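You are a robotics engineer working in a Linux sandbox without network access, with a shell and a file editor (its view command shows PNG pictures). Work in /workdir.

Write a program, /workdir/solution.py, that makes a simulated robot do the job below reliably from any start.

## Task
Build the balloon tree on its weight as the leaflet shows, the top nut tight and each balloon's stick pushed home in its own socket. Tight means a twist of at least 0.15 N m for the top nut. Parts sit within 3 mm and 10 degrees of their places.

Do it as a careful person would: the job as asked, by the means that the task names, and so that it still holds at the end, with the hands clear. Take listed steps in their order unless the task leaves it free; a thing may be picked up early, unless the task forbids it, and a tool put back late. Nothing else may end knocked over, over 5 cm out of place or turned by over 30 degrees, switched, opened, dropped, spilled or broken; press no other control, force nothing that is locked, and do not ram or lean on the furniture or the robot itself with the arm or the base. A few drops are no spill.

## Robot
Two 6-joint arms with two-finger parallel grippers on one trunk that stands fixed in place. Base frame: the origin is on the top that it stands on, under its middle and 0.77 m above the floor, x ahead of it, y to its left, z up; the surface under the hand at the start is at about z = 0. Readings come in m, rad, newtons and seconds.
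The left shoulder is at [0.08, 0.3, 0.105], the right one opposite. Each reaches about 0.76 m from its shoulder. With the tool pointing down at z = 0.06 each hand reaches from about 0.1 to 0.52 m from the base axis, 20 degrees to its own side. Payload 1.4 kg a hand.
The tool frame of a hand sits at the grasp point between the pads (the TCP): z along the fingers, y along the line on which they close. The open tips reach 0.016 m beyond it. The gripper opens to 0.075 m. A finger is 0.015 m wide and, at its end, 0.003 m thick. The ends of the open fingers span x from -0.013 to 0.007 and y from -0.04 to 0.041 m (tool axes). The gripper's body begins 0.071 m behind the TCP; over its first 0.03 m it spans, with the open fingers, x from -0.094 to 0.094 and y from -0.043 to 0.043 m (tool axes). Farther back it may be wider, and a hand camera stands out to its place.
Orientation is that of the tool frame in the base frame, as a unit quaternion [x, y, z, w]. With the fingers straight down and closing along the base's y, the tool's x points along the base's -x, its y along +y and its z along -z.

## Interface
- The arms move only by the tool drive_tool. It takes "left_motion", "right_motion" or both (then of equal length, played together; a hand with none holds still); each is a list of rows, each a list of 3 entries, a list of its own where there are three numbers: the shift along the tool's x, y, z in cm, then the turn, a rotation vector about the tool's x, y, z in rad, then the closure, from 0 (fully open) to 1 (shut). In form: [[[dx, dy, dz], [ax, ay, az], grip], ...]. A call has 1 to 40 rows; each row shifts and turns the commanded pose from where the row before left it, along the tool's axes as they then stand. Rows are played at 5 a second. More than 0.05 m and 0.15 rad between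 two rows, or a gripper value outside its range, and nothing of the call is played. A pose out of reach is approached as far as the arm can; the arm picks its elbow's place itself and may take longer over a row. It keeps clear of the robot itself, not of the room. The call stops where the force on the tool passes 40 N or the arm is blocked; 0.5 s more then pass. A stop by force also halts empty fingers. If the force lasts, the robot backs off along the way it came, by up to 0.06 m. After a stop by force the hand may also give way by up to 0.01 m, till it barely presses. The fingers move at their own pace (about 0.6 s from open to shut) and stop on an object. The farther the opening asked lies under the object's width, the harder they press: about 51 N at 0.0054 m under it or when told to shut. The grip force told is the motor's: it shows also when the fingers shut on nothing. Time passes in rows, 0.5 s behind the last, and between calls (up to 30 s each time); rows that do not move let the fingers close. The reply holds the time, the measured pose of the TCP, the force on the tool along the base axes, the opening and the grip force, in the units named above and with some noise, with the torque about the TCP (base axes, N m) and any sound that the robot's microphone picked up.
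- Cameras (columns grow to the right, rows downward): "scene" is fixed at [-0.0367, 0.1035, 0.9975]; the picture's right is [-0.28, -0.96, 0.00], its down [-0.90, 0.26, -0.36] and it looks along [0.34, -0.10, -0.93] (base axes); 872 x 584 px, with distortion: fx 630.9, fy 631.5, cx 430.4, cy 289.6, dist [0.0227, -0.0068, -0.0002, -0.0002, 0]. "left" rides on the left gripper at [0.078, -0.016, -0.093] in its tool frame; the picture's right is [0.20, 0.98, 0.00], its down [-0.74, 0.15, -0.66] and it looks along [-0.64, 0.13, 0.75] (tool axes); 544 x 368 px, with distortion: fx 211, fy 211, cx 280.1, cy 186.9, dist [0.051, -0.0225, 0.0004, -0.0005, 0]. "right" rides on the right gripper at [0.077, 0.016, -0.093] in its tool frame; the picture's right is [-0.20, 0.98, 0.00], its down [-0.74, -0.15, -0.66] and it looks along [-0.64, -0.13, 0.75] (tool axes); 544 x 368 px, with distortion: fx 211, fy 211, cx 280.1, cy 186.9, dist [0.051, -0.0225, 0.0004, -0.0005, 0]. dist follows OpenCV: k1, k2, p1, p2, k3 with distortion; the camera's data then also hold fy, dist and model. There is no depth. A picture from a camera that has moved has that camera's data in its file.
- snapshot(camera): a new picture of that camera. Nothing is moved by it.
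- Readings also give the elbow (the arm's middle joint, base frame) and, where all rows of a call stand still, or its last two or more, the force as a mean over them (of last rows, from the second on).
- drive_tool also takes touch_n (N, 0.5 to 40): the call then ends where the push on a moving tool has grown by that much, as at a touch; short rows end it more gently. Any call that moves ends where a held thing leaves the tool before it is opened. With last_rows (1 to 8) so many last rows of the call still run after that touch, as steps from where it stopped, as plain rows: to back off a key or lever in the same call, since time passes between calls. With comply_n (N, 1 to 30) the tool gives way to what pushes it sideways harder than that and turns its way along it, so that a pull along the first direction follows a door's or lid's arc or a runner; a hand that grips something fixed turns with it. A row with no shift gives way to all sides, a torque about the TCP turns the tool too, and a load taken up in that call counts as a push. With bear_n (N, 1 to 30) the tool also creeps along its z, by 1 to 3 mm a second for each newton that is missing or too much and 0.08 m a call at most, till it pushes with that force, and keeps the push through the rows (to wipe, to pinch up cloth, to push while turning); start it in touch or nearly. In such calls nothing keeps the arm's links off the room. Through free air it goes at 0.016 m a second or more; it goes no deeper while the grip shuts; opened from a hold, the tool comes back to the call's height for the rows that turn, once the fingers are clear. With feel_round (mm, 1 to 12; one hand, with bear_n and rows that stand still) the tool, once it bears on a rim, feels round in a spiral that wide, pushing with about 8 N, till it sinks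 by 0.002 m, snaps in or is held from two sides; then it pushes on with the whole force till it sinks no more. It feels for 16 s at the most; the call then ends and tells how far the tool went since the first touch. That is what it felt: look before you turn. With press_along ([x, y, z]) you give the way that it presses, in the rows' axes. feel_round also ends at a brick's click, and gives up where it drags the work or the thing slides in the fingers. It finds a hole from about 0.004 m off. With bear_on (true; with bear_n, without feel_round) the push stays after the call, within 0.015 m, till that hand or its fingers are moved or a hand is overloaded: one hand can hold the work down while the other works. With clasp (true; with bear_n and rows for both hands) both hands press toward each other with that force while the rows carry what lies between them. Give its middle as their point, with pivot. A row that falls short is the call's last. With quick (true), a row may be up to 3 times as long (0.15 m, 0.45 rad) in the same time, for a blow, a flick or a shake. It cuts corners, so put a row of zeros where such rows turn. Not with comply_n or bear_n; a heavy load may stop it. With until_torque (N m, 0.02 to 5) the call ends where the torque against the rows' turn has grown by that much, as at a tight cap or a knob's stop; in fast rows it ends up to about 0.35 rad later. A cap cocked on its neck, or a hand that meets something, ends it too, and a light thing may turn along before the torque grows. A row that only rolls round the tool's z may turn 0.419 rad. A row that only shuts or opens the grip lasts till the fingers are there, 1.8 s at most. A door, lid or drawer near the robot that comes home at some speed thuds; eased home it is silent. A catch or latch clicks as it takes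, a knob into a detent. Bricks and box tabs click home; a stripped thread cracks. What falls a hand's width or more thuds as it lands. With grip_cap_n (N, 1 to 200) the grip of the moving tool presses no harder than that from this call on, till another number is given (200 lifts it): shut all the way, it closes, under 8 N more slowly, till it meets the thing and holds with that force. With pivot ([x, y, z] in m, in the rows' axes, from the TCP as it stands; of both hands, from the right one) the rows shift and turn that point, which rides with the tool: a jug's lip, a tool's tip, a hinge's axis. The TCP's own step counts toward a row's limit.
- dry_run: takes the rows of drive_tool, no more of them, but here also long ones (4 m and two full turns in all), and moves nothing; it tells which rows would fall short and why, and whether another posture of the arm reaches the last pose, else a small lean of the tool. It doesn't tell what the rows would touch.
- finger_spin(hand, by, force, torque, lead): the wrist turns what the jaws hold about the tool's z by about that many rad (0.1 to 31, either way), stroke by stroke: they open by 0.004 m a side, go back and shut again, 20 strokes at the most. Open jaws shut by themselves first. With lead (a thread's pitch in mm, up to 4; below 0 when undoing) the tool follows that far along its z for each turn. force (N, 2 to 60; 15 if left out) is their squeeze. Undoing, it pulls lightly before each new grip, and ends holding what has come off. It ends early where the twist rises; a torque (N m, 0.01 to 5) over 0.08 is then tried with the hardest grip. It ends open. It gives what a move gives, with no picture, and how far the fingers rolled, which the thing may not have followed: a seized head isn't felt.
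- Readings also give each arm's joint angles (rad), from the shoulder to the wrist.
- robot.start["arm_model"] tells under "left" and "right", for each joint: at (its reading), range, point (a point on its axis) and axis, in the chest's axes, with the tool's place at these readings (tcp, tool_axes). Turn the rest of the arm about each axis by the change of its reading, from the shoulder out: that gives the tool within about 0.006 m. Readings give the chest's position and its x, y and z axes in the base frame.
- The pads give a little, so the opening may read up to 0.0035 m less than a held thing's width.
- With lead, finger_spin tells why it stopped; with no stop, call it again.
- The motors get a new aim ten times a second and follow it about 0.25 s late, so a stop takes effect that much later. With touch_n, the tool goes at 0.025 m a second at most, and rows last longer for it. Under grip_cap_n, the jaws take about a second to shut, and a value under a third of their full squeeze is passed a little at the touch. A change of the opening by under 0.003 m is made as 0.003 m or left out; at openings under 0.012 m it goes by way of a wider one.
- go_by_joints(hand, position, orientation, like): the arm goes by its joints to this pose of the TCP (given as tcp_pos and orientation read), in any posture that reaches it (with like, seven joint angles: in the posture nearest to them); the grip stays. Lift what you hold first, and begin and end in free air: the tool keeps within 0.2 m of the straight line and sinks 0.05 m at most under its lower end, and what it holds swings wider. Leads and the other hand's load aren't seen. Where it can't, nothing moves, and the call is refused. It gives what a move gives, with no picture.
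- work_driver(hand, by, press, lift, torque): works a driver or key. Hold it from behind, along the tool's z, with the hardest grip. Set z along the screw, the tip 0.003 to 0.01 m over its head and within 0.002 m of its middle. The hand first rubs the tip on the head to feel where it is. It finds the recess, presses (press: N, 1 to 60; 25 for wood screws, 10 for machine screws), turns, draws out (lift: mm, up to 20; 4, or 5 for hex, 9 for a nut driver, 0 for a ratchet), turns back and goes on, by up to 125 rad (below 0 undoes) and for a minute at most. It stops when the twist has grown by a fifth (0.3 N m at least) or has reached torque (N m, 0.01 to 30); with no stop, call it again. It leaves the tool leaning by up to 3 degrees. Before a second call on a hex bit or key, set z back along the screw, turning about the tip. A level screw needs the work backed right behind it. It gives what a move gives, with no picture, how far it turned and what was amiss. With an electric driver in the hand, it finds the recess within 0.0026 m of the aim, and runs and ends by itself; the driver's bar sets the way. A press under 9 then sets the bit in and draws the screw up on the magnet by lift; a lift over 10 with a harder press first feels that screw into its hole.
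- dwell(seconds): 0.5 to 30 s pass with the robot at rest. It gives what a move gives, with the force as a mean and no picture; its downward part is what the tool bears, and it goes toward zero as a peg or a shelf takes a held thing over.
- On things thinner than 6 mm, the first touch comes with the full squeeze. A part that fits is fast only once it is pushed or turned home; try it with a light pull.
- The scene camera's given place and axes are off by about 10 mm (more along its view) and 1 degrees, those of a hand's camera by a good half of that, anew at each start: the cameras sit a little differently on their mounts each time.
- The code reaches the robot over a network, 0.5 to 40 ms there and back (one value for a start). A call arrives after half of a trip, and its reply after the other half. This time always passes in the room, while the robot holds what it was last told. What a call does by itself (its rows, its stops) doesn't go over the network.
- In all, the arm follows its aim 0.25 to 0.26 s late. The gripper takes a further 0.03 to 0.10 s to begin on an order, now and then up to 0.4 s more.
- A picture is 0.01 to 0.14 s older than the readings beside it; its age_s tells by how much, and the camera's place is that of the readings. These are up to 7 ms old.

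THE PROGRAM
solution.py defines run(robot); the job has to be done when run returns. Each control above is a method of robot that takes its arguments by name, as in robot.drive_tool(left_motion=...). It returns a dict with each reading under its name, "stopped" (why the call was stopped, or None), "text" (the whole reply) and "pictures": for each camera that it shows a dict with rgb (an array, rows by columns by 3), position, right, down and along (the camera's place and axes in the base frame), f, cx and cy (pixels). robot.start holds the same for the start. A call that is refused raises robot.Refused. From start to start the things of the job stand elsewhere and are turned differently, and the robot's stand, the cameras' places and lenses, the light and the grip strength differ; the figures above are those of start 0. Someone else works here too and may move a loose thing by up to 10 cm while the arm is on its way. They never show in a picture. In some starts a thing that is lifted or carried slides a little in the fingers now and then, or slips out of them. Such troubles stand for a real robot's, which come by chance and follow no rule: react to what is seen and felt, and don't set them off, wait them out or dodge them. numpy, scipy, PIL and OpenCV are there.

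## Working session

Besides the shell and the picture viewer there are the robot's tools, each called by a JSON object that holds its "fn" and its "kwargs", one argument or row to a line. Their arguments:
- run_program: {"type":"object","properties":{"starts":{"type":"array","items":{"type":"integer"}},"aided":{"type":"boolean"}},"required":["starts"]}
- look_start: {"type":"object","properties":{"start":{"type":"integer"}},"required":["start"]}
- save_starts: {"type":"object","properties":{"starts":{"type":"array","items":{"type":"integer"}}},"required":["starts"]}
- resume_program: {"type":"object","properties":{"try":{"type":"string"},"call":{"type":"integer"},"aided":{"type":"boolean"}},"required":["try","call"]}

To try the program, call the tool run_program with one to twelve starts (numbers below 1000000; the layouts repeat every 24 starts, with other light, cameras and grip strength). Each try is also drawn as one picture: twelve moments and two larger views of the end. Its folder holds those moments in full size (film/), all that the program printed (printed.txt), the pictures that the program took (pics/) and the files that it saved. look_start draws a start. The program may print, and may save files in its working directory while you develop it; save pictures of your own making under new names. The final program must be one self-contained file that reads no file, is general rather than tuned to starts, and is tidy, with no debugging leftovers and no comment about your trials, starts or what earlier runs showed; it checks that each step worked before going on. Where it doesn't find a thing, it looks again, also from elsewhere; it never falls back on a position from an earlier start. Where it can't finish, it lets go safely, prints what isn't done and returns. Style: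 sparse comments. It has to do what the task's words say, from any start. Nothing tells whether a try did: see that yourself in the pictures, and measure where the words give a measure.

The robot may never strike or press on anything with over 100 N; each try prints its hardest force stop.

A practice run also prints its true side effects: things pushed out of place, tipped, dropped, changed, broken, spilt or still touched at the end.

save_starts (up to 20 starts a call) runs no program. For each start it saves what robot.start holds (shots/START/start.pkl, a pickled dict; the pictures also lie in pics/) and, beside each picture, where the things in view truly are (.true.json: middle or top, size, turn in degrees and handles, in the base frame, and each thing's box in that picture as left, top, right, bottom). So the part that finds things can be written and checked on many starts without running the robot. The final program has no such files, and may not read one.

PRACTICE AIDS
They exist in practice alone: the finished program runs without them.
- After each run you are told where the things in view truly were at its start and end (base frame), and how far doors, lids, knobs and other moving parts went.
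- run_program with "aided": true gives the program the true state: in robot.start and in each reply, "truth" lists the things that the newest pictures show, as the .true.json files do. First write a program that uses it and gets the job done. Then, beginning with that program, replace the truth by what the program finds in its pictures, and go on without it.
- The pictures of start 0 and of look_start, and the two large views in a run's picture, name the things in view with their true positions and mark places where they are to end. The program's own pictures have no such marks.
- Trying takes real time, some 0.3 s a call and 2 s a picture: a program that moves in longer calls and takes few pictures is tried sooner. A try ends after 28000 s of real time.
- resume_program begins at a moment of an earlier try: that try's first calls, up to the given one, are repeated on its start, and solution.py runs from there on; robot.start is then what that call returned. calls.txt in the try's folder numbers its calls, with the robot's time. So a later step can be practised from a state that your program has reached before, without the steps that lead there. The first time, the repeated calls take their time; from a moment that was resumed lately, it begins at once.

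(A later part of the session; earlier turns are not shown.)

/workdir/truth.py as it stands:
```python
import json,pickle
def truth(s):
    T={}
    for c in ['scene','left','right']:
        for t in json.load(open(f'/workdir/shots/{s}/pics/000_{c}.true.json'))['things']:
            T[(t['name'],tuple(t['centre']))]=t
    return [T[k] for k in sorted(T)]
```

```bash
cd /workdir && cat src/m_build.py src/n_run.py
```

```text
# ---------------------------------------------------------------- building the tree

SEATED_ON = np.diag(np.square([0.0005, 0.0005, 0.002, 0.02, 0.02, 0.05]))
STROKE = 1.7


class Builder(Planner):

    def __init__(self, robot):
        super().__init__(robot)
        self.stood = self.tight = self.done = False
        self.handovers = 0

    def stand_weight(self):
        """Drag the weight by its rod to where the tree can be built."""
        weight, goal = self.weight, self.best_stand()
        parts = [(thing.shape, thing.T) for thing in self.tree() if thing is not weight]
        free = [g for g in grasps('weight') for B in [tool_beads('left', g.opening)]
                if clearance_of(apply(g.G, B[:, :3]), B[:, 3], parts) > 0.003]
        for _ in range(5):
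            W, options = weight.T, []
            if not free or not differ('weight', W, goal, 0.008, 0.07):
                break
            for share in (1, 0.8, 0.6, 0.45, 0.3):
                way = [blend(W, goal, s) for s in np.linspace(0, share, 6)]

                def dragging(T, G, grasp):
                    return taking(T, G, grasp)[:3] + [(at @ G, grasp.opening, 0.008) for at in way[1:]] + [
                        (backed(way[-1] @ G, 0.03), grasp.opening, 0.008)]

                options = [(ease - 3 * grasp.spot[2, 3], hand, grasp) for hand in HANDS for grasp, ease in eases(rated(
                    self.room(hand, (OTHER[hand], weight)), W[None], free, dragging)).items()]
                if options:
                    break
            if not options:
                break
            _, hand, grasp = max(options, key=lambda option: option[0])
            self.make_room(hand, [at @ grasp.G for at in way])
            self.take(hand, weight, grasp, W)
            try:
                self.glide(hand, way[-1] @ inv(weight.T), 0.004, force=4 * EZ, about=weight.T)
            finally:
                self.release(hand, grasp.opening)
                T = pose(rz(heading(weight.T[:3, 0])), apply(weight.T, grasp.spot[:3, 3]) * [1, 1, 0])
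                self.world.reset(weight, None, T, np.diag(np.square([0.005, 0.005, 0, 0, 0, 0.06])))
            self.retreat(hand)
            self.look([hand, 'scene'])
        self.stood = True

    def offset(self, thing, place, S):
        """How far the thing's lower end lies beside its way in, and how far above its seat."""
        D = inv(self.site(place) @ S) @ self.where(thing)
        bottom = thing.shape.corners[:, 2].min()
        return norm(apply(D, [0, 0, bottom])[:2]), D[2, 3]

    def measure(self, hand, place, S):
        """See the held thing over its place from two sides; gives the cameras that go on watching."""
        thing, other, room = self.held(hand), OTHER[hand], self.room(hand)
        seat, grasp = self.site(place) @ S, self.holding(hand)
        keep_off = [(thing.shape, seat)] + [body for tool, _, _ in place.putting(seat, grasp.G, grasp) for body in arm_bodies(
            room.stand @ links(hand, room.solve(tool)[0]), grasp.opening)]
        point = apply(raised(seat, place.depth + HOVER / 2), [0, 0, thing.shape.corners[:, 2].min()])
        shots = []
        for _ in range(2):
            if self.observe(other, point, [shot.C[:3, 3] for shot in shots], keep_off, axis=seat[:3, 2]):
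                shots.append(self.snap(other))
        self.world.loosen(self.weight, NUDGED)
        self.check_load(hand, [hand], shots)
        return HANDS if shots else [hand]

    def line_up(self, hand, place, S, cameras):
        """Bring the thing to just over its place."""
        thing = self.held(hand)
        tip = [0, 0, thing.shape.corners[:, 2].min()]
        for attempt, up in enumerate((0.004, 0.003, 0.003)):
            goal = raised(self.site(place) @ S, place.depth + up)
            if attempt == 0:
                self.glide(hand, goal @ inv(thing.T), 0.004)
            self.servo(hand, goal @ inv(thing.T), apply(thing.T, tip), goal[:3, 2], 0.0007, 0.016, 5)
            if thing in self.look(cameras, [thing]):
                raise Setback('the %s is not in the fingers as it was' % thing.kind)
            if self.offset(thing, place, S)[0] < 0.0007:
                break

    def feel_in(self, hand, place, S):
        """Enter the place's mouth in short steps, each aimed anew; on the rim they feel round with a light push."""
        thing, seat = self.held(hand), self.site(place) @ S
        tip, stalls, before = apply(thing.T, [0, 0, thing.shape.corners[:, 2].min()]), 0, 1
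        for _ in range(16):
            beside, height = self.offset(thing, place, S)
            if beside > 0.004 or height < max(place.depth - 0.005, place.rest + 0.0012):
                return beside < 0.004
            low = height < place.depth
            stalls += low and height > before - 0.001
            aside = rz(2.4 * stalls) @ EX * 0.0005 * np.sqrt(max(stalls - 1, 0))
            goal = seat @ pose(None, aside + EZ * (height - 0.003 * (low or beside < 0.0009)))
            self.servo(hand, goal @ inv(thing.T), tip, seat[:3, 2], 0, 0.016, 1, 1)
            before = height
        return False

    def sink(self, hand, place, S, up, jiggles):
        """Lower the thing along its way to so far above its seat, jiggling it if it catches."""
        thing, seat = self.held(hand), self.site(place) @ S
        self.glide(hand, raised(seat, up - 0.001) @ inv(thing.T), 0.002 if up > place.depth - 0.02 else 0.005)
        for reach in (0.001, 0.0016, 0.0022)[:jiggles]:
            height = self.offset(thing, place, S)[1]
            if height < up + 0.003:
                break
            a = np.arange(1, 21) * PI / 5
            shifts = np.c_[np.cos(a), np.sin(a), 0 * a] * (reach * np.minimum(np.minimum(a, a[-1] - a) / 1.5, 1))[:, None]
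            path = raised(seat, height - 0.006) @ pose(rz(30 * reach * np.sin(0.75 * a)), shifts) @ inv(thing.T)
            self.follow(hand, self.room(hand).solve(path)[0])
            self.glide(hand, raised(seat, max(up - 0.001, height - 0.012)) @ inv(thing.T), 0.002)
        return self.offset(thing, place, S)[1] < up + 0.003

    def slide_home(self, hand, place, S, cameras):
        thing = self.held(hand)
        if not self.feel_in(hand, place, S):
            return False
        for up in sorted({max(place.depth - down, place.rest) for down in (0.018, 1)}, reverse=True):
            if not self.sink(hand, place, S, up, 3 if thing.kind in ON_ROD else 1):
                return False
        if place is not TOP_NUT:
            seat = self.site(place) @ S
            self.glide(hand, raised(seat, -0.002) @ inv(thing.T), force=-4 * seat[:3, 2])
            self.play(hand, [self.arms[hand].q])
        self.world.loosen(self.weight, NUDGED)
        self.check_load(hand, cameras)
        beside, height = self.offset(thing, place, S)
        return beside < 0.003 and abs(height - place.rest) < (0.0035 if thing.kind in BALLOONS else 0.0022)

    def put(self, hand, place):
        thing, grasp = self.held(hand), self.holding(hand)
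        T = self.put_options(hand, place, [grasp], leeway=0.003)[grasp][1]
        S, tools = inv(self.site(place)) @ T, [stage[0] for stage in place.putting(T, grasp.G, grasp)]
        self.make_room(hand, tools)
        self.reach(hand, tools[2])
        for _ in range(3):
            cameras = self.measure(hand, place, S)
            grasp = self.holding(hand)
            if not self.put_options(hand, place, [grasp], leeway=0.005):
                raise Setback('the %s has slid in the fingers' % thing.kind)
            seated = False
            try:
                self.line_up(hand, place, S, cameras)
                seated = self.slide_home(hand, place, S, cameras)
            finally:
                if not seated:
                    self.glide(hand, raised(self.site(place) @ S, place.depth + HOVER) @ inv(thing.T), 0.004)
                    self.world.loosen(self.weight, 4 * NUDGED)
            if seated:
                break
        else:
            raise Setback('the %s does not go in' % place.name)
        seat = inv(self.weight.T) @ raised(self.site(place) @ (S if thing.kind in SUNK else np.eye(4)), place.rest)
        self.release(hand, grasp.width + 0.008)
        self.world.reset(thing, self.weight, seat, SEATED_ON)
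        self.placed[place] = thing
        self.retreat(hand, 0.03)
        self.world.loosen(self.weight, NUDGED)
        self.look(cameras, [thing])

    def turn_nut(self, hand, tilt, roll, **options):
        """Roll the hand about the nut; gives the twist that the wrist reads at the end."""
        here = over_nut(hand, self.weight.T, np.zeros(1), tilt)[0]
        start = heading(here[:3, :3].T @ self.tool(hand)[:3, 0])
        rolls = np.linspace(start, roll, int(abs(roll - start) / 0.12) + 2)[1:]
        reading = self.follow(hand, self.room(hand).solve(over_nut(hand, self.weight.T, rolls, tilt))[0], **options)
        if reading['stopped']:
            raise Setback('the %s hand was held up at the nut' % hand)
        return reading[hand + '_wrist_torque'][2]

    def tighten(self, hand, idle):
        """Wind the arm up against the nut; true if the nut bears the twist."""
        arm = self.arms[hand]
        self.set_gap(hand, 0, grip_cap_n=40)
        step, borne = np.linalg.solve(jacobian(hand, self.posture(hand)), [0, 0, 0, 0, 0, -0.02]), []
        for _ in range(16):
            borne.append(self.play(hand, [arm.aim + step])[hand + '_wrist_torque'][2] - idle)
            if len(borne) > 1 and min(borne[-2:]) > 0.24:
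                break
        self.play(hand, [arm.q])
        return min(borne[-2:]) > 0.24

    def screw_nut(self):
        nut, W, rolls = self.placed[TOP_NUT], self.weight.T, np.linspace(-STROKE, STROKE + 0.3, 9)
        rooms = {hand: self.room(hand, (OTHER[hand], nut), 0.04) for hand in HANDS}
        for tilt, hand in ((tilt, hand) for tilt in np.arange(0, 0.16, 0.02) for hand in HANDS):
            q, margin = rooms[hand].solve(over_nut(hand, W, rolls, tilt))
            if margin.min() > 0.02 and rooms[hand].clearance(q).min() > 0:
                sweep = [body for at in q for body in arm_bodies(rooms[hand].stand @ links(hand, at), 0.04)]
                braces = self.brace_poses(OTHER[hand], self.where(nut)[:3, 3], sweep)
                if len(braces):
                    break
        else:
            raise Setback('the nut cannot be turned here')
        other = OTHER[hand]
        self.travel(hand, PARK)
        try:
            self.brace(other, braces[0], 12)
            self.set_gap(hand, 0.04)
            self.reach(hand, shifted(over_nut(hand, W, np.zeros(1), tilt + 0.2)[0], 0.035 * EZ))
            self.look([hand])
            self.glide(hand, over_nut(hand, self.weight.T, np.zeros(1), tilt)[0], 0.004)
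            self.tight = self.run_nut(hand, tilt)
        finally:
            self.set_gap(hand, 0.04, grip_cap_n=200)
            self.lean(other, np.zeros(3))
        self.turn_nut(hand, tilt, 0)
        self.glide(hand, shifted(over_nut(hand, self.weight.T, np.zeros(1), tilt + 0.2)[0], 0.035 * EZ))
        self.glide(other, shifted(self.tool(other), 0.012 * EZ))
        self.retreat(other, 0.03)
        for thing in self.parts(SOCKETS):
            self.world.loosen(thing, np.diag(np.square([0, 0, 0, 0, 0, 0.06])))
        self.world.loosen(nut, SEATED_ON)
        self.look(HANDS)
        self.tight &= self.offset(nut, TOP_NUT, np.eye(4))[1] < 0.003
        if not self.tight:
            raise Setback('the nut is not tight')

    def run_nut(self, hand, tilt):
        """Screw the nut down stroke by stroke, with a grip that slips before the thread is overloaded."""
        nut, idle = self.placed[TOP_NUT], [0.1]
        for _ in range(20):
            self.turn_nut(hand, tilt, -STROKE)
            self.servo(hand, over_nut(hand, self.weight.T, np.array([-STROKE]), tilt)[0], within=0.001, tries=2)
            if abs(self.set_gap(hand, 0, grip_cap_n=20) - 0.025) > 0.003:
                raise Setback('the fingers did not shut on the nut')
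            for roll in np.linspace(-STROKE, STROKE, 2 if nut.T[2, 3] > TOP_NUT.T[2, 3] + 0.003 else 5)[1:]:
                twist_read = self.turn_nut(hand, tilt, roll)
                if twist_read < np.median(idle) + 0.08:
                    idle.append(twist_read)
                elif self.tighten(hand, np.median(idle)):
                    nut.T = pose(nut.T[:3, :3], TOP_NUT.T[:3, 3])
                    return True
                else:
                    break
            self.set_gap(hand, 0.04)
            nut.T = shifted(nut.T, -min(0.0006, nut.T[2, 3] - TOP_NUT.T[2, 3]) * EZ)
        return False

    def inspect(self, place):
        """Look closely at a part of the tree; if it isn't in its place, it counts as missing."""
        thing, shots = self.placed[place], []
        for _ in range(2):
            shots += self.close_up(apply(self.where(thing), heart_of(thing.kind)), shots)
        self.world.loosen(self.weight, NUDGED)
        self.world.loosen(thing, np.diag(np.square([0.001, 0.001, 0.003, 0.04, 0.04, 0.3])))
        if thing in self.heed(self.study(shots, [thing])):
            del self.placed[place]
            self.lose(thing)
            raise Setback('the %s is not in its place' % place.name)
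        thing.sure = True

    def look_over(self):
        shots = []
        for hand in HANDS:
            if self.observe(hand, apply(self.weight.T, [0, 0, 0.13]), [shot.C[:3, 3] for shot in shots]):
                shots.append(self.snap(hand))
            self.travel(hand, PARK)
        self.heed(self.study(shots + [self.snap('scene')], []))
        self.done = all(thing.sure for thing in self.placed.values())

    def set_aside(self, wanted, part, hand, grasp, T):
        if not part.sure:
            return self.examine(part)
        self.fetch(hand, part, grasp, T)
        self.set_down(hand, [(WEIGHT_ROOM, pose(None, thing.T[:3, 3] * [1, 1, 0])) for thing in [self.weight, *wanted]])

    def advance(self):
        """Do the next thing that the leaflet asks for."""
        held = [thing for thing in self.parts() if thing.parent in HANDS]
        if not held:
            self.handovers = 0
            self.look(['scene'])
            for slab in (self.block, self.board):
                if not slab.sure:
                    self.locate(slab)
            for place, thing in self.placed.items():
                if not thing.sure:
                    return self.inspect(place)
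        if not self.stood and not held:
            return self.stand_weight()
        if TOP_NUT in self.placed and not self.tight:
            return self.screw_nut()
        places = self.open_places()
        if not places:
            return self.look_over()
        things = held or [thing for thing in self.parts({place.kind for place in places}) if thing.parent is None]
        if not things:
            raise Setback('the %s cannot be found' % places[0].name)
        unsure = [thing for thing in things if not thing.sure and not held]
        if unsure:
            return self.examine(unsure[0])
        plan = self.handovers < 5 and self.choose(places, things, EFFORTS[:2])
        obstacle = not plan and not held and self.in_the_way(places, things)
        if obstacle:
            return self.set_aside(things, *obstacle)
        plan = plan or self.handovers < 5 and self.choose(places, things, EFFORTS[2:])
        if not plan:
            things[0].sure = False
            raise Setback('no way was found to bring the %s in' % ' or the '.join(place.name for place in places))
        place, thing, hand, grasp, T, handover = plan
        if not held:
            self.fetch(hand, thing, grasp, T)
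        elif handover:
            self.handovers += 1
            self.hand_over(hand, *handover)
        else:
            self.put(hand, place)

    def recover(self):
        """After a setback: unload the arms, and find out how things stand."""
        for hand in HANDS:
            self.relax(hand)
            if self.held(hand) and self.arms[hand].gap < 0.002:
                self.lose(self.held(hand))
        if self.locate(self.weight):
            self.stood = False
        for hand in HANDS:
            if self.held(hand) and not self.held(hand).sure:
                self.set_down(hand)
        if self.missing() and not any(map(self.held, HANDS)):
            self.take_stock()

    def build(self):
        troubled, setbacks, placed = False, 0, 0
        while not self.done and setbacks < 10:
            try:
                if troubled:
                    self.recover()
                troubled = False
                self.advance()
            except (Setback, self.robot.Refused) as trouble:
                print('Setback:', trouble)
                troubled, setbacks = True, setbacks + 1
            if len(self.placed) > placed:
                setbacks, placed = 0, len(self.placed)

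    def stand_down(self):
        """Lay down what is held, and take the hands away."""
        for hand in HANDS:
            try:
                if self.held(hand):
                    self.set_down(hand)
                self.travel(hand, PARK)
            except (Setback, self.robot.Refused) as trouble:
                print('Setback:', trouble)

    def undone(self):
        return [place.name for place in PLACES if place not in self.placed] + ['tightening of the nut'] * (not self.tight)


def run(robot):
    job = Builder(robot)
    try:
        job.survey()
    except (Setback, robot.Refused) as trouble:
        print('Setback:', trouble)
    else:
        job.build()
    job.stand_down()
    print('Not done: %s.' % ', '.join(job.undone()) if job.undone() else 'The balloon tree is built.')
```

```bash
cd /workdir && cat src/h_arms.py sim.py t54.py t51.py
```

```text
# ---------------------------------------------------------------- moving the arms

HOME = np.array([0, -0.12, 1.42, 1.26, PI / 2, 0])
PARK = np.array([-0.8, -0.37, 1.62, 1.26, PI / 2, 0])
FRICTION = np.array([0.48, 0.54, 0.67, 0.1, 0.112, 0.14])
LOAD_FRICTION = np.array([0.12, 0.133, 0.123, 0.07, 0.2, 0.12])
JERK = np.array([0.004, 0.0025, 0.003, 0.0035, 0.0025, 0.003])
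STIFFNESS = np.array([80, 80, 80, 10, 10, 10])
WIDE, NARROW = 0.075, 0.014
OTHER = {'left': 'right', 'right': 'left'}


class Setback(Exception):
    """A step didn't go as planned."""


def read_joints(hand, reading):
    """The joint angles, made finer by the reading of the tool's pose."""
    q = np.delete(reading[hand + '_joint angles'], 2)
    T = fk(hand, q)
    R = Rotation.from_quat(reading[hand + '_orientation']).as_matrix()
    weight = np.repeat([7.0, 1.0], 3)
    J = jacobian(hand, q) * weight[:, None]
    miss = np.r_[reading[hand + '_tcp_pos'] - T[:3, 3], rlog(R @ T[:3, :3].T)] * weight
    return q + np.linalg.solve(J.T @ J + np.eye(6), J.T @ miss)


def lag_of(hand, q, effort=0):
    """How far an aim has to be ahead of each joint to move it."""
    return (FRICTION + LOAD_FRICTION * np.abs(effort - gravity_torque(hand, q))) / STIFFNESS


class Arm:
    """One arm's readings, and what it was last told."""

    def __init__(self, hand, reading):
        self.hand, self.grip, self.way = hand, 0.0, np.zeros(6)
        self.q = read_joints(hand, reading)
        self.note(reading)
        self.aim = self.q

    def note(self, reading):
        q = read_joints(self.hand, reading)
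        self.way = np.clip(self.way + (q - self.q) / np.maximum(BACKLASH, 0.002), -1, 1)
        self.q, self.gap = q, reading[self.hand + '_finger_gap']
        self.force = np.array(reading.get(self.hand + '_mean force', reading[self.hand + '_ft_force']))

    def stance(self):
        return Stance(self.hand, self.q, self.way, self.gap)


def rows_between(hand, aims, grip):
    T = fk(hand, np.array(aims))
    return [[(100 * d[:3]).tolist(), d[3:].tolist(), float(grip)] for d in map(untwist, inv(T[:-1]) @ T[1:])]


def in_rows(hand, start, aims):
    """The aims, with more put between those that are too far apart for a row."""
    out = [start]
    for aim in aims:
        step = untwist(inv(fk(hand, out[-1])) @ fk(hand, aim))
        n = 1.2 * max(norm(step[:3]) / 0.049, norm(step[3:]) / 0.148)
        out += list(np.linspace(out[-1], aim, int(n) + 2)[1:]) if n > 1.2 else [aim]
    return out[1:]


def eased(hand, a, b, pace):
    """Joint aims from a to b, one a row, that start and end slowly."""
    T = fk(hand, np.linspace(a, b, 13))
    D = np.array([untwist(step) for step in inv(T[:-1]) @ T[1:]])
    rows = 12 * max(norm(D[:, :3]).max() / 0.046, norm(D[:, 3:]).max() / 0.14, np.abs(b - a).max() / 12 / 0.16) / pace
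    n = int(np.ceil(rows)) + 2
    speed = np.minimum(np.minimum(np.arange(n) + 1, n - np.arange(n)), 2.0)
    return list(a + np.cumsum(speed)[:, None] / speed.sum() * (b - a))


class Rig:
    """The robot, with the estimate of where it and the things truly are."""

    def __init__(self, robot):
        self.robot, self.world, self.gains = robot, World(robot.start), {}
        self.arms = {hand: Arm(hand, robot.start) for hand in HANDS}
        self.unknown, self.ignored = [], []

    def call(self, name, **arguments):
        reading = getattr(self.robot, name)(**arguments)
        for arm in self.arms.values():
            before = arm.q
            arm.note(reading)
            self.world.wander(arm.hand, norm(arm.q - before))
        return reading

    def stances(self):
        return {hand: arm.stance() for hand, arm in self.arms.items()}

    def posture(self, hand):
        return self.world.true_q(hand, self.arms[hand].stance())

    def tool(self, hand):
        return self.world.stand(hand) @ fk(hand, self.posture(hand))

    def where(self, thing):
        if thing.parent is None:
            return thing.T
        return (self.where(thing.parent) if isinstance(thing.parent, Thing) else self.tool(thing.parent)) @ thing.T

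    def held(self, hand):
        return next((thing for thing in self.world.things if thing.parent == hand), None)

    def bodies(self, but=()):
        """Shapes and poses of all things and both arms, except the ones named."""
        out = [(thing.shape, self.where(thing)) for thing in self.world.things
               if thing not in (*but, *self.ignored) and thing.parent not in but]
        for hand in HANDS:
            if hand not in but:
                out += arm_bodies(self.world.stand(hand) @ links(hand, self.posture(hand)), self.arms[hand].gap)
        return out + self.unknown

    def room(self, hand, but=(), gap=None, laden=True):
        load = self.held(hand) if laden else None
        return Room(hand, self.world, self.bodies((hand, *but)), self.arms[hand].gap if gap is None else gap,
                    load and (load.shape, load.T))

    def snap(self, camera):
        shot = Shot(camera, self.robot.snapshot(camera=camera)['pictures'][camera], self.stances())
        shot.gain = self.gains.get(camera, shot.gain)
        self.world.aim(shot)
        shot.blank([], afresh=True)
        return shot

    def play(self, hand, aims, **options):
        """Send the joints these aims, one a row."""
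        arm = self.arms[hand]
        aims = in_rows(hand, arm.aim, np.clip(aims, Q_LOW + 0.005, Q_HIGH - 0.005))
        for first in range(0, len(aims), 40):
            part = aims[first:first + 40]
            reading = self.call('drive_tool', **{hand + '_motion': rows_between(hand, [arm.aim] + part, arm.grip)}, **options)
            arm.aim = arm.q if reading['stopped'] else part[-1]
            if reading['stopped']:
                break
        return reading

    def follow(self, hand, path, force=np.zeros(3), **options):
        """Go through true joint angles, one a row; each aim is ahead by what friction and the tool's force take."""
        arm, path = self.arms[hand], np.array(path)
        way, slack, aims = np.zeros(6), arm.way, []
        for q, step in zip(path, np.diff(path, axis=0, prepend=[self.posture(hand)])):
            way, slack = np.clip(way + step / 0.0015, -1, 1), np.clip(slack + step / 0.001, -1, 1)
            effort = force @ jacobian(hand, q)[:3]
            ahead = lag_of(hand, q, effort) * way + effort * (1 / STIFFNESS + np.r_[0, FLEX])
            aims.append(q - Stance(hand, q, slack, 0).terms @ self.world.error[hand] + ahead)
        reading = self.play(hand, aims, **options)
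        if not reading['stopped']:
            arm.way = np.where(np.ptp(path, axis=0) > 0.02, slack, arm.way)
        return reading

    def make_room(self, hand, tools):
        """Send the other arm away if it is near where this one is going."""
        other = OTHER[hand]
        room = Room(hand, self.world, [], WIDE)
        q = room.solve(np.array(tools))[0]
        alone = room.clearance(q)
        room.bodies += self.bodies((hand, None, *(thing for thing in self.world.things if thing.parent != other)))
        if (room.clearance(q) < np.minimum(alone, 0.045) - 1e-4).any():
            self.travel(other, PARK)

    def travel(self, hand, goal, but=(), pace=1.0):
        """Go to a posture by a free way; the other arm makes room if it has to."""
        for margin in (0.02, 0.02, 0.012, 0.02, 0.008):
            route = self.room(hand, but).route(self.posture(hand), goal, margin)
            if route:
                break
            if margin < 0.02 and not self.held(OTHER[hand]) and norm(self.arms[OTHER[hand]].q - PARK) > 0.2:
                self.travel(OTHER[hand], PARK)
        else:
            raise Setback('no free way for the %s arm' % hand)
        path = [q for a, b in zip(route, route[1:]) for q in eased(hand, a, b, pace) + [b]]
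        if self.follow(hand, path)['stopped'] or np.abs(self.posture(hand) - goal).max() > 0.06:
            raise Setback('the %s arm was held up' % hand)

    def glide(self, hand, goal, step=0.008, about=np.eye(4), **options):
        """Take the tool to a pose; the frame that it turns about, given in its own, goes straight."""
        start = self.tool(hand)
        change = untwist(inv(start) @ goal)
        n = int(max(norm(change[:3]) / step, norm(change[3:]) / (8 * step))) + 1
        path, margin = self.room(hand).solve(np.array([blend(start @ about, goal @ about, k / n) for k in range(1, n + 1)]) @ inv(about))
        if margin.min() < -0.05:
            raise Setback('the %s arm cannot reach there' % hand)
        return self.follow(hand, path, **options)

    def servo(self, hand, goal, point=np.zeros(3), axis=EZ, within=0.0006, lever=0.02, tries=5, along=0.35):
        """Bring a point of the tool to where the goal has it. Joints move in jerks, so only those that help are moved."""
        arm = self.arms[hand]
        weigh = np.zeros((6, 6))
        weigh[:3, :3], weigh[3:, 3:] = np.eye(3) - (1 - along) * np.outer(axis, axis), lever * np.eye(3)
        choices = np.array(np.unravel_index(np.arange(1, 64), [2] * 6)).T
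        for attempt in range(tries + 1):
            T = self.tool(hand)
            miss = weigh @ np.r_[apply(goal, point) - apply(T, point), rlog(goal[:3, :3] @ T[:3, :3].T)]
            if norm(miss) < within or attempt == tries:
                return norm(miss)
            J = jacobian(hand, self.posture(hand))
            J[:3] += np.cross(J[3:].T, T[:3, :3] @ point).T
            jerk = JERK * np.hypot(norm(J[:3].T - 0.65 * np.outer(axis @ J[:3], axis)), lever)
            J = weigh @ J
            steps = [np.linalg.solve((J * used).T @ (J * used) + 1e-5 * np.eye(6), (J * used).T @ miss) for used in choices]
            step = min(steps, key=lambda s: norm(miss - J @ s) ** 2 + np.sum(
                (jerk * (s != 0) * np.where(s * arm.way < 0, 1.4, 1)) ** 2))
            way, lag, full = np.sign(step), arm.aim - arm.q, lag_of(hand, arm.q)
            ahead = way * np.where(way * lag > 0.5 * full, np.minimum(way * lag, full + 0.007), 0.9 * full)
            self.play(hand, [arm.q + np.where(way, step + BACKLASH * (way - arm.way) + ahead, np.clip(lag, -0.6 * full, 0.6 * full))])

    def set_gap(self, hand, gap, **options):
        arm = self.arms[hand]
        arm.grip = float(np.clip(1 - gap / WIDE, 0, 1))
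        self.play(hand, [arm.aim], **options)
        return arm.gap
"""Kinematic dry run of the whole plan on a layout's true poses."""
from x import *
import x
from truth import truth
def poses(s):
    fn='/workdir/shots/%d/poses.pkl'%s
    if os.path.exists(fn): return pickle.load(open(fn,'rb'))
    st=pickle.load(open('/workdir/shots/%d/start.pkl'%s,'rb')); shots=[Shot(c,p,None) for c,p in st['pictures'].items()]
    for x in shots: x.blank([])
    out=[]; seen=[]
    for t in sum([truth(k) for k in (s,s+24) if k<40],[]):
        k=KIND.get(t['name']) or ('leaflet' if 'leaflet' in t['name'] else None); c=np.array(t['centre'])
        if not k or any(k==a and norm(c-b)<.02 for a,b in seen): continue
        seen.append((k,c)); y,tl=np.radians([t['yaw'],t.get('tilt') or 0]); sh=SHAPES[k]
        if k in('weight','block','board','leaflet'): out.append((k,pose(rz(y),c*[1,1,0]))); continue
        Rs=[rz(y)] if tl<.2 else [rz(y+a)@rx(tl) for a in ((0,PI) if k in BALLOONS else (0,PI/2,PI,-PI/2))]
        Ts=np.array([pose(R,c-R@sh.middle) for R in Rs]); G=brick(*[np.linspace(-.02,.02,7)]*2,[0])
        out.append((k,Ts[np.argmax([colour_score(sh,pose(None,G)@T,shots).max() for T in Ts])]))
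    out.sort(key=lambda o:(['block','board','weight','leaflet']+[o[0]]).index(o[0])); pickle.dump(out,open(fn,'wb')); return out
class Fake:
    Refused=KeyError
    def __init__(s,st): s.start,s.n,s.log,s.truth=st,0,[],None
class Eye: pass
class Sim(Builder):
    def __init__(s,n,seed=0):
        super().__init__(Fake(pickle.load(open('/workdir/shots/%d/start.pkl'%n,'rb')))); r=np.random.default_rng(n+100*seed)
        for h in HANDS: s.world.error[h][:6]=r.normal(size=6)*.022; s.arms[h].q=s.arms[h].aim=PARK
        for k,T in poses(n): s.world.add(k,T,np.zeros(6)).sure=True
        if not s.parts(['leaflet']): s.world.add('leaflet',pose(rz(-PI/2),[.64,-.06,0]),np.zeros(6))
        s.block,s.board,s.weight,s.leaflet=[s.parts([k])[0] for k in('block','board','weight','leaflet')]; s.hops=0; s.ev=[]
    def play(s,h,aims,**o): s.robot.n+=1; return {'stopped':None,h+'_wrist_torque':[0,0,0]}
    def follow(s,h,path,force=None,**o):
        a=s.arms[h]; q=np.array(path[-1]); a.q=a.aim=q-Stance(h,q,a.way,0).terms@s.world.error[h]; return s.play(h,[])
    def servo(s,h,goal,*a,**k): s.follow(h,[s.room(h).solve(goal)[0]])
    def set_gap(s,h,gap,**o):
        s.arms[h].gap=gap if gap else s.width; return s.arms[h].gap
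    def grip(s,h,t,g,*a): s.width=g.width-.001; super().grip(h,t,g,*a)
    def snap(s,c): e=Eye(); e.C=s.tool(c)@s.world.mount[c] if c in HANDS else np.eye(4); return e
    def study(s,shots,things): return []
    def check_load(s,*a): pass
    def relax(s,h): pass
    def locate(s,b): return False
    def take_stock(s): pass
    def run_nut(s,h,t): s.placed[TOP_NUT].T=TOP_NUT.T; return True
    def hand_over(s,*a): s.ev.append('h'); super().hand_over(*a)
    def set_down(s,h,*a,**k):
        t=s.held(h); s.ev.append('DOWN:'+t.kind); super().set_down(h,*a,**k); p=apply(t.T,heart_of(t.kind)); s.ev.append('z%.0f'%(p[2]*1e3))
        if t.kind in BALLOONS: R=rz(heading(t.T[:3,2])+PI/2)@rx(np.radians(83)); t.T=pose(R,[*(p-R@heart_of(t.kind))[:2],.003])
        else: t.T=max(at_rest(t.kind,p,[]),key=lambda T:T[:3,2]@t.T[:3,2])
    def examine(s,t): t.sure=True
    def put(s,h,p): super().put(h,p); s.ev.append(p.kind[:2]+h[0].upper()+'~'*bool(s.any_spin)+'!'*bool(s.tries>20))
    def advance(s):
        if any(not t.parent for t in s.parts()): s.robot,r=None,s.robot; pickle.dump(s,open('/workdir/simlog/%s.pkl'%s.tag,'wb')); s.robot=r
        return x._adv(s)
    def recover(s):
        s.ev.append('SETBACK'); s.nset=getattr(s,'nset',0)+1
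        if s.nset>1: raise RuntimeError('setbacks')
        x._rec(s)
if __name__=='__main__':
    import io,contextlib
    os.makedirs('simlog',exist_ok=True); seed=int(sys.argv[1])
    for n in map(int,sys.argv[2:]):
        LOG[0]=open('simlog/%d_%d.txt'%(n,seed),'w'); t0=time.process_time(); j=Sim(n,seed); j.tag='%d_%d'%(n,seed); miss=j.missing(); out=io.StringIO()
        try:
            with contextlib.redirect_stdout(out): j.build()
        except RuntimeError: pass
        except Exception: j.ev.append(traceback.format_exc()[-400:])
        print(n,miss or '',short(j.weight.T)[:-4],'%.0f'%np.degrees(heading(j.weight.T[:3,0])),' '.join(j.ev),'|',' / '.join(dict.fromkeys(out.getvalue().replace('Setback: ','').split('\n'))),'cpu%.0f'%(time.process_time()-t0),flush=True)
from sim import *
import __main__; __main__.Sim=Sim
def ld(tag):
    j=pickle.load(open('simlog/%s.pkl'%tag,'rb')); j.robot=Fake({}); return j
if __name__=='__main__':
  for tag in sys.argv[1:]:
    j=ld(tag); print(tag,[p.name for p in j.open_places()],[(t.kind,t.parent,short(j.where(t))) for t in j.parts() if t.parent is not j.weight])
    j.any_spin,j.leeway,j.tries=EFFORTS[1]
    for p in j.open_places():
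        th=[t for t in j.parts([p.kind]) if t.parent is not j.weight]
        for h in HANDS:
            o=j.put_options(h,p,grasps(p.kind),th); print(' ',p.name,h,len(o),' '.join('%s:%.1f'%(desc(g),e[0]) for g,e in sorted(o.items(),key=lambda x:-x[1][0])[:7]))
        for t in th:
          for h in HANDS:
            o=j.take_options(h,t,.001) if not t.parent else {}
            if o: print('  take',short(t.T),h,len(o),' '.join('%s:%.1f'%(desc(g),e[0]) for g,e in sorted(o.items(),key=lambda x:-x[1][0])[:7]))
from x import *
np.set_printoptions(precision=3,suppress=True,linewidth=220)
def why(j,t,h='left'):
    G=grasps(t.kind); P=j.where(t)@symmetries(t.kind)
    def n(but,leeway=0): return len(rated(j.room(h,(OTHER[h],t,*but),laden=False),P,G,taking,leeway))
    others=[o for o in j.parts() if o.parent is None and o is not t]
    print(t.kind,short(t.T),'all',n(()),'leeway',n((),.001),n((),.002),n((),.004),'no parts',n(others),'no slab',n((j.block,)),'nothing',n(j.world.things),'without',{o.kind+short(o.T):n((o,)) for o in others if n((o,))})
    T=np.array([p@g.G for p in P for g in G]); q,m=j.room(h).solve(T); down=T[:,2,2]<-.6
    print('  down',down.sum(),'reach',[(k,(m[down]>k).sum()) for k in (0,.05,.1)])
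if __name__=='__main__':
  for run in ('036_start3','036_start4'):
    ck=sorted(glob.glob('runs/%s/ck0*.pkl'%run))[-2][-10:-4]
    j=offline(run,ck)
    for t in j.parts(BALLOONS):
        if t.parent is None and (t.kind in('star','purple') or t.T[2,2]<.9): why(j,t)
  from truth import truth
  print([t for t in truth(3) if 'star' in t['name']])
```

```bash
cd /workdir && cat src/j_watch.py && cat src/c_models.py
```

```text
# ---------------------------------------------------------------- keeping track of things

SURVEY = np.array([[0.32, -0.25, 1.96, 1.33, 0.91, 1.94], [-0.84, -0.1, 1.82, 1.28, 0.76, 1.89], [0.39, -0.32, 1.73, 1.45, 1.61, 0.79],
                   [0.6, -0.02, 1.57, 1.16, 2.18, 1.93], [1.29, -0.39, 1.76, 1.45, 1.79, 0.88], HOME, [0.04, -0.53, 1.87, 1.32, 1.49, -1.4],
                   [0.65, -0.17, 1.85, 1.37, 2.21, -1.9], [1.26, -0.53, 2.15, 1.32, 2.35, -1.4], [-0.74, -0.21, 1.62, 1.43, 1.5, -1.79]])
WEIGHT_ROOM = limb(drum(0.1, 0, 0.1, 0.13, 8))
ON_ROD = ('sleeve', 'hub4', 'hub2')
STAR = np.vstack([np.zeros(3), np.eye(3), -np.eye(3)])


def attitudes_of_tool(hand, toward, n):
    """Random turns of the tool, of the kind that the arm can take up near a point."""
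    q = RNG.uniform([-0.6, 0, 0, 1.1, 0.35, -1.9], [0.6, 0, 0, 3.3, 2.8, 1.9], (n, 6))
    q[:, 0] += heading(apply(mirrored(hand, pose(None, -BASE)), toward) * [1, -1 if hand == 'left' else 1, 1])
    return fk(hand, q)[:, :3, :3]


def sharpness(eye, point, axis):
    """How well a picture from the eye pins the point down in each direction; a stick along the axis shows little along itself."""
    v = unit(point - eye)
    along = axis - (v @ axis)[..., None] * v
    blind = 0.95 * v[..., None] * v[..., None, :] + 0.75 * along[..., None] * along[..., None, :]
    return (np.eye(3) - blind) / np.maximum(norm(point - eye), 0.11)[..., None, None] ** 2


def seen_share(eye, point, bodies, size):
    P = point + 0.4 * size * STAR + size * unit(eye - point)
    hidden = np.zeros(len(P), bool)
    for shape, T in bodies:
        hidden |= shape.hides((eye - T[:3, 3]) @ T[:3, :3], (P - T[:3, 3]) @ T[:3, :3])
    return 1 - hidden.mean()


class Watcher(Rig):
    """Finds the things, and checks on them."""

    def sweep(self, hand, postures):
        aims = [self.arms[hand].aim]
        for q in postures:
            aims += eased(hand, aims[-1], q, 1)
        if self.play(hand, aims[1:] + aims[-1:])['stopped']:
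            raise Setback('the %s arm was held up' % hand)

    def survey(self):
        for hand in HANDS:
            self.sweep(hand, [HOME, PARK])
        scene = self.snap('scene')
        for _ in range(3):
            shots = [scene]
            for hand in HANDS:
                for q in SURVEY:
                    self.sweep(hand, [q])
                    shots.append(self.snap(hand))
                self.sweep(hand, [PARK])
            scene = self.snap('scene')
            if not changed(shots[0], scene):
                break
        self.gains = read_table(self.world, shots)
        self.block, self.board, self.weight, self.leaflet = self.world.things
        for thing in self.world.things:
            thing.sure = True
        self.gather(shots)

    def parts(self, kinds=NEEDED):
        return [thing for thing in self.world.things if thing.kind in kinds]

    def tree(self):
        return [thing for thing in self.world.things if self.weight in (thing, thing.parent)]

    def missing(self):
        return {kind: n - len(self.parts([kind])) for kind, n in NEEDED.items() if len(self.parts([kind])) < n}

    def gather(self, shots, wanted=None, **region):
        """Add those of the missing parts to the world that the shots show."""
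        known, found = self.bodies(HANDS), []
        for kind, _, T, sigma in find_parts(wanted or self.missing(), shots, known, known[:2], **region):
            found.append(self.world.add(kind, T, np.zeros(6)))
            self.world.reset(found[-1], None, T, doubt(kind, T, sigma / 2))
            found[-1].sure = kind in BALLOONS and T[2, 2] > 0.95
        return found

    def lose(self, thing):
        self.world.things.remove(thing)

    def look(self, cameras, things=()):
        return self.heed(self.study([self.snap(camera) for camera in cameras], things))

    def heed(self, lost):
        for thing in lost:
            thing.sure = False
        if self.weight in lost:
            raise Setback('the weight is not where it was')
        return lost

    def study(self, shots, things):
        """Refine the estimate; gives the things that the shots don't show where they should be."""
        things = list(dict.fromkeys([*things, self.block, self.board, *self.tree()]))
        memo, lost = self.world.memo(), []
        while True:
            things = [thing for thing in things if thing not in lost and thing.parent not in lost]
            edges = self.world.absorb(shots, things)
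            for thing in things:
                own = [e for (_, key), e in edges.items() if key is thing]
                thing.seen, thing.agreement = sum(e.count for e in own), agreement(own)
            amiss = [t for t in things if t.seen > 25 and t.agreement < 0.2 * t.seen / (t.seen + 20)
                     and not (t.parent is self.weight and t.kind in ON_ROD)]
            if not amiss:
                return lost
            lost += amiss
            self.world.recall(memo)

    def eye(self, hand):
        return (self.tool(hand) @ self.world.mount[hand])[:3, 3]

    def vantage(self, hand, point, eyes=(), keep_off=(), facing=None, axis=np.zeros(3)):
        """A posture from which the hand's camera adds most to what the eyes see of the point, or None."""
        n, mount, here = 4000, self.world.mount[hand], self.posture(hand)
        room, bodies = self.room(hand, gap=NARROW), self.bodies((hand,))
        room.bodies += keep_off
        known = sum(sharpness(eye, point, axis) for eye in eyes) + np.eye(3)
        size = 0.013 if axis.any() else 0.022

        def best(q):
            C = room.tool(q) @ mount
            x, y, z = apply(inv(C), point[None])[:, 0].T
            ok = (np.abs(x) < 0.75 * z) & (-y > 0.1 * z) & (-y < 0.6 * z) & (z > 0.1) & (room.margin(q) > 0.15) & (q[:, 0] < 1.9)
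            ok[ok] = room.clearance(q[ok]) > 0.018
            q, places = q[ok], C[ok, :3, 3]
            blur = np.sum(np.linalg.inv(known + sharpness(places, point, axis)) * (np.eye(3) - 0.9 * np.outer(axis, axis)), (1, 2))
            cost = np.log(blur) + np.minimum(norm(q - here), 0.1) + 0.06 * norm(q - here)
            targets = np.broadcast_to(point, places.shape)
            if facing is not None:
                along = unit(places - point) @ facing
                cost = cost - 3 * np.log(np.minimum(np.abs(along) / norm(facing), 0.8) + 0.05)
                targets = point + np.sign(along)[:, None] * facing
            return q[sorted(np.argsort(cost)[:50], key=lambda i: cost[i] - 3 * seen_share(places[i], targets[i], bodies, size))[:6]]

        ray = unit(np.c_[RNG.uniform(-0.7, 0.7, n), RNG.uniform(-0.55, -0.15, n), np.ones(n)])
        spot = apply(mount, ray * RNG.uniform(0.13, 0.38, (n, 1)))
        R = attitudes_of_tool(hand, point, n)
        q, margin = room.solve(pose(R, point - (R @ spot[..., None])[..., 0]))
        q = best(np.vstack([here, q[margin > 0.15]]))
        for spread in (0.15, 0.07):
            q = best(np.vstack([q, np.repeat(q, 60, 0) + RNG.normal(size=(60 * len(q), 6)) * spread * [0.5, 1, 1, 1, 1, 2]]))
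        return q[0] if len(q) else None

    def observe(self, hand, point, *arguments, **options):
        """Bring the hand's camera to a vantage, if there is one."""
        q = self.vantage(hand, point, *arguments, **options)
        if q is not None:
            if self.arms[hand].gap > NARROW + 0.004:
                self.set_gap(hand, NARROW)
            self.travel(hand, q)
        return q is not None

    def close_up(self, point, shots, facing=None):
        """One more shot of a point, by the nearer hand if it can."""
        for hand in HANDS[::1 if point[1] > 0 else -1]:
            if not self.held(hand) and self.observe(hand, point, [shot.C[:3, 3] for shot in shots], facing=facing):
                return [self.snap(hand)]
        return []

    def examine(self, thing):
        """Look at a loose part from close by, and fit it afresh."""
        point, shots = apply(thing.T, heart_of(thing.kind)), []
        for _ in range(2):
            shots += self.close_up(point, shots)
        self.study(shots, [])
        self.lose(thing)
        found = self.gather(shots + [self.snap('scene')], {thing.kind: 1}, low=point[:2] - 0.12, high=point[:2] + 0.12)
        if not found:
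            raise Setback('the %s is not where it was' % thing.kind)
        thing = found[0]
        self.study(shots, found)
        for _ in range(4 if thing.kind == 'nut' else 0):
            vote = socket_side(thing.T, shots, self.bodies((*HANDS, thing)))
            if vote < 0:
                self.world.reset(thing, None, thing.T @ pose(rx(PI)), self.world.cov[thing.at, thing.at].diagonal() * np.eye(6))
            if abs(vote) > 0.25:
                break
            shots = self.close_up(thing.T[:3, 3], shots, thing.T[:3, 2] * NUT / 2) + shots
            self.study(shots[:1], found)
        thing.sure = True

    def tour(self):
        """Shots of the whole table, taken with heed to what stands on it."""
        shots = []
        for hand in HANDS:
            self.travel(hand, PARK)
        for hand in HANDS:
            for q in SURVEY:
                if self.room(hand).clearance(q)[0] > 0.03:
                    self.travel(hand, q)
                    shots.append(self.snap(hand))
            self.travel(hand, PARK)
        return shots + [self.snap('scene')]

    def locate(self, base):
        """Make sure of where the weight or a board stands; tells whether it has moved."""
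        before = base.T
        riders = [t for t in self.parts() if t.parent is None and floor_height(apply(t.T, heart_of(t.kind)), [(base.shape, before)]) > 0]
        for attempt in range(3):
            shots = self.tour() if attempt == 2 else [self.snap(camera) for camera in ('scene', *HANDS)]
            if base in self.study(shots, []) or base.seen < 40:
                near = np.linspace(-0.12, 0.12, 9)
                T = find_standing(base.kind, shots, before[0, 3] + near, before[1, 3] + near, heading(before[:3, 0]) + 5 * near)[0]
                self.world.reset(base, None, T, np.diag(np.square([0.008, 0.008, 0, 0, 0, 0.06])))
                if base in self.study(shots, []) or base.agreement < 0.3:
                    base.T = before
                    self.unknown = [(WEIGHT_ROOM, before)] * (base is self.weight)
                    for hand in HANDS:
                        self.travel(hand, PARK)
                    continue
            self.unknown, base.sure = [], True
            moved = differ(base.kind, before, base.T, 0.006, 0.05)
            for thing in riders if moved else []:
                T = base.T @ inv(before) @ thing.T
                self.world.reset(thing, None, T, doubt(thing.kind, T, SEATED / 2))
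            return moved
        raise Setback('the %s cannot be found' % base.kind)

    def take_stock(self):
        """Check on all loose parts, and look for the missing ones."""
        shots = self.tour()
        for thing in self.study(shots, [thing for thing in self.parts() if thing.parent is None]):
            if thing.kind in NEEDED and thing.parent is None:
                self.lose(thing)
        self.gather(shots)


def ring_probes(shape, x, y):
    for s in np.linspace(-0.9, 0.9, 6):
        for k in (1, -1):
            shape.probe([[k * (x + 0.02), s * y, 0], [s * x, k * (y + 0.02), 0]], EZ, 'wood')


def slab_shape(x, y, z):
    s = Shape(0.008).solid(brick((-x, x), (-y, y), (0, z)), 'grey', probes=0)
    s.probe(brick(np.linspace(-1, 1, 6) * (x - 0.008), np.linspace(-1, 1, 6) * (y - 0.008), [z]), EZ, 'grey')
    ring_probes(s, x, y)
    return s.done(2)


def leaflet_shape():
    side = ((-0.0965, 0), (0.054, 0.265), (0.057, 0.265), (-0.0935, 0))
    s = Shape(0.008).solid([[x, y, z] for x in (-0.21, 0.21) for y, z in side], 'white', 1e-3, False, probes=0)
    s.solid([[x, y, z] for x in (-0.2, 0.2) for y, z in ((-0.09, 0), (0.0965, 0), (0.056, 0.26))])
    for x in np.linspace(-0.2, 0.2, 9):
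        s.probe([[x, -0.0965 + 0.568 * z, z] for z in (0.006, 0.02, 0.06)], -EY, 'white')
        s.probe([[x, -0.105, 0], [x, -0.125, 0]], EZ, 'wood')
    s.probe(brick((-0.24, -0.222, 0.222, 0.24), (-0.09, -0.07), [0]), EZ, 'wood')
    return s.done(1)


DECK, SHOULDER, ROD_TOP = 0.035, 0.116, 0.1276
BOW_HOLE = np.array([0, -0.048, DECK])


def weight_shape():
    s = Shape(0.005).solid(brick((-0.065, 0.065), (-0.07, 0.07), (0, DECK)), 'navy', probes=0)
    for x, side in ((0.0438, 1), (0.0565, -1), (-0.0438, -1), (-0.0565, 1)):
        s.outline([[x, -side * 0.07, DECK], [x, side * 0.07, DECK]], EZ, 'gold', False)
    rows = np.linspace(-0.062, 0.062, 7)
    s.probe(brick((-0.034, -0.015, 0.015, 0.034), rows, [DECK]), EZ, 'navy')
    s.probe(brick((-0.05, 0.05), rows, [DECK]), EZ, 'gold')
    ring_probes(s, 0.065, 0.07)
    s.step = 0.002
    s.outline(circle(0.0035, 0, 12)[::-1] + BOW_HOLE, EZ, 'any')
    s.solid(np.vstack([square(0.0049, DECK - 0.001), square(0.0049, SHOULDER)]), 'any', probes=0)
    return s.solid(drum(0.004, SHOULDER - 0.001, 0.004, ROD_TOP, 12), 'any', 3e-4, probes=0).done(1)


SLEEVE, HUB, NUT = 0.0233, 0.0177, 0.034


def sleeve_shape():
    s = Shape(0.002).solid(drum(0.011, -SLEEVE / 2, 0.011, SLEEVE / 2), 'gold', probes=24)
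    for turn in (0, PI):
        s.outline(circle(0.0075, SLEEVE / 2), EZ, 'gold', at=pose(rx(turn)))
    return s.done(0)


def socket_poses(azimuths, tilt, radius, z):
    return [pose(rz(np.radians(a))) @ pose(ry(np.radians(tilt)), [radius, 0, z]) for a in azimuths]


SOCKETS = {'hub4': socket_poses((45, 135, 225, 315), 50, 0.03175, 0.0216),
           'hub2': socket_poses((0, 180), 32, 0.0314, 0.0208)}


def hub_shape(sockets):
    s = Shape(0.002).solid(drum(0.014, 0, 0.014, HUB), 'white')
    s.outline(square(0.00515, HUB), EZ, 'white')
    s.outline(square(0.00515, 0), EZ, 'white', at=pose(rx(PI)))
    for at in sockets:
        s.solid(drum(0.0071, -0.021, 0.0071, 0, 16), 'white', at=at, probes=10)
        s.outline(circle(0.0033, 0, 12), EZ, 'white', at=at)
    return s.done(len(sockets))


def nut_shape():
    s = Shape(0.002).solid(drum(0.0127, -NUT / 2, 0.0127, NUT / 2), 'rose', 2e-4, probes=24)
    s.outline(circle(0.0032, NUT / 2, 12), EZ, 'rose')
    return s.outline(circle(0.0042, NUT / 2, 12), EZ, 'rose', at=pose(rx(PI))).done(0)


PEG = 0.0125


def bow_shape():
    s = Shape(0.002).solid(np.vstack([square(0.014, 0), square(0.014, 0.0015)]), 'white', probes=0)
    s.probe(square(0.0115, 0), -EZ, 'white')
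    s.solid(drum(0.003, -PEG, 0.003, 0.001, 12), 'white', probes=0).probe([[0, 0, -0.011], [0, 0, -0.006]], -EZ, 'white')
    rings = ((0.015, 0.002), (0.02, 0.005), (0.019, 0.01), (0.0145, 0.019), (0.0065, 0.026))
    return s.solid(np.vstack([circle(r, z, 16) for r, z in rings]), 'red', 15e-4, False, probes=30).done(4)


HEART = np.array([[0, 69], [13, 80], [36, 103], [40.5, 112], [41, 124], [34, 133], [21, 138.5], [7, 134], [0, 122]]) / 1000
BELLY = {'pink': 0.108, 'purple': 0.108, 'teal': 0.105, 'star': 0.093}
STICK = 0.0525


def inflated(seam, apex):
    rings = [np.insert(apex + (np.array(seam) - apex) * np.cos(a), 1, 0.016 * np.sin(a), axis=1)
             for a in np.radians([0, 30, -30, 60, -60, 85, -85])]
    return np.vstack(rings)


def balloon_shape(kind):
    s = Shape(0.002)
    s.solid(np.vstack([circle(0.0018, 0, 12), drum(0.003, 0.001, 0.003, STICK + 0.001, 12)]), 'white', 1e-4, False, probes=0)
    s.solid(np.vstack([circle(0.003, STICK, 12), drum(0.008, 0.061, 0.008, 0.07, 12)]), 'white', 3e-4, False, probes=0)
    s.probe(brick([0], [0], np.linspace(0.024, 0.064, 14)), 0 * EZ, 'white')
    s.step, apex = 0.004, np.array([0, BELLY[kind]])
    if kind == 'teal':
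        lobes = [circle(0.04, 0, 20)[:, :2] + apex]
    elif kind == 'star':
        a = np.arange(10) * PI / 5
        rim = np.c_[np.sin(a), np.cos(a)] * np.tile([0.0415, 0.0258], 5)[:, None] + apex
        lobes = [[rim[k - 1], rim[k], rim[k + 1], apex] for k in range(0, 10, 2)]
    else:
        lobes = [HEART, HEART * [-1, 1]]
    for seam in lobes:
        s.solid(inflated(seam, apex), 'gold' if kind == 'star' else kind, 1e-3, False, probes=40 // len(lobes))
    return s.done(2)


def finger_shape():
    """The finger on the tool's +y side, with its pad in the plane y = 0."""
    cuts = [np.array([[xp, 0, z], [xp, yp, z], [xm, 0, z], [xm, ym, z]]) / 1000 for z, xp, yp, xm, ym in (
        (15, 6, 2.8, -4.4, 2.8), (12, 6.8, 2.8, -7.6, 3), (-3, 6.8, 4.8, -20, 4), (-22, 6.8, 10.5, -33, 5),
        (-46, 6.8, 21, -50, 8), (-63, 13, 24, -80, 12))]
    s = Shape(0.003)
    for k in range(5):
        s.solid(np.vstack(cuts[k:k + 2]), 'grey' if k < 4 else None, 15e-5, False)
    return s.done()


def limb(*solids):
    s = Shape(1)
    for points in solids:
        s.solid(points)
    return s.done()


def axle(radius, half, centre=(0, 0, 0)):
    return apply(pose(rx(PI / 2), centre), drum(radius, -half, radius, half, 8))


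BALLOONS = tuple(BELLY)
SHAPES = {'weight': weight_shape(), 'block': slab_shape(0.115, 0.125, 0.022), 'board': slab_shape(0.085, 0.115, 0.018),
          'leaflet': leaflet_shape(), 'sleeve': sleeve_shape(), 'nut': nut_shape(), 'bow': bow_shape(),
          **{kind: hub_shape(at) for kind, at in SOCKETS.items()}, **{kind: balloon_shape(kind) for kind in BALLOONS}}
FINGER = finger_shape()
PALM = limb(brick((-0.094, 0.012), (-0.048, 0.048), (-0.09, -0.063)))
LINKS = [limb(drum(0.05, -0.105, 0.05, -0.04, 8), axle(0.042, 0.05, (0.02, 0, 0))),
         limb(brick((-0.03, 0.03), (-0.036, 0.036), (0, 0.264)), axle(0.04, 0.048, (0, 0, 0.264))),
         limb(brick((-0.09, 0.03), (-0.048, 0.048), (-0.03, 0.06)), brick((-0.087, -0.033), (-0.03, 0.03), (0.05, 0.245))),
         limb(axle(0.032, 0.036), brick((-0.092, -0.03), (-0.031, 0.031), (0, 0.105))),
         limb(drum(0.032, -0.03, 0.032, 0.04, 8)),
         limb(drum(0.032, -0.13, 0.032, -0.08, 8) - [0.044, 0, 0], brick((-0.02, 0.1), (-0.022, 0.022), (-0.135, -0.09)))]
```

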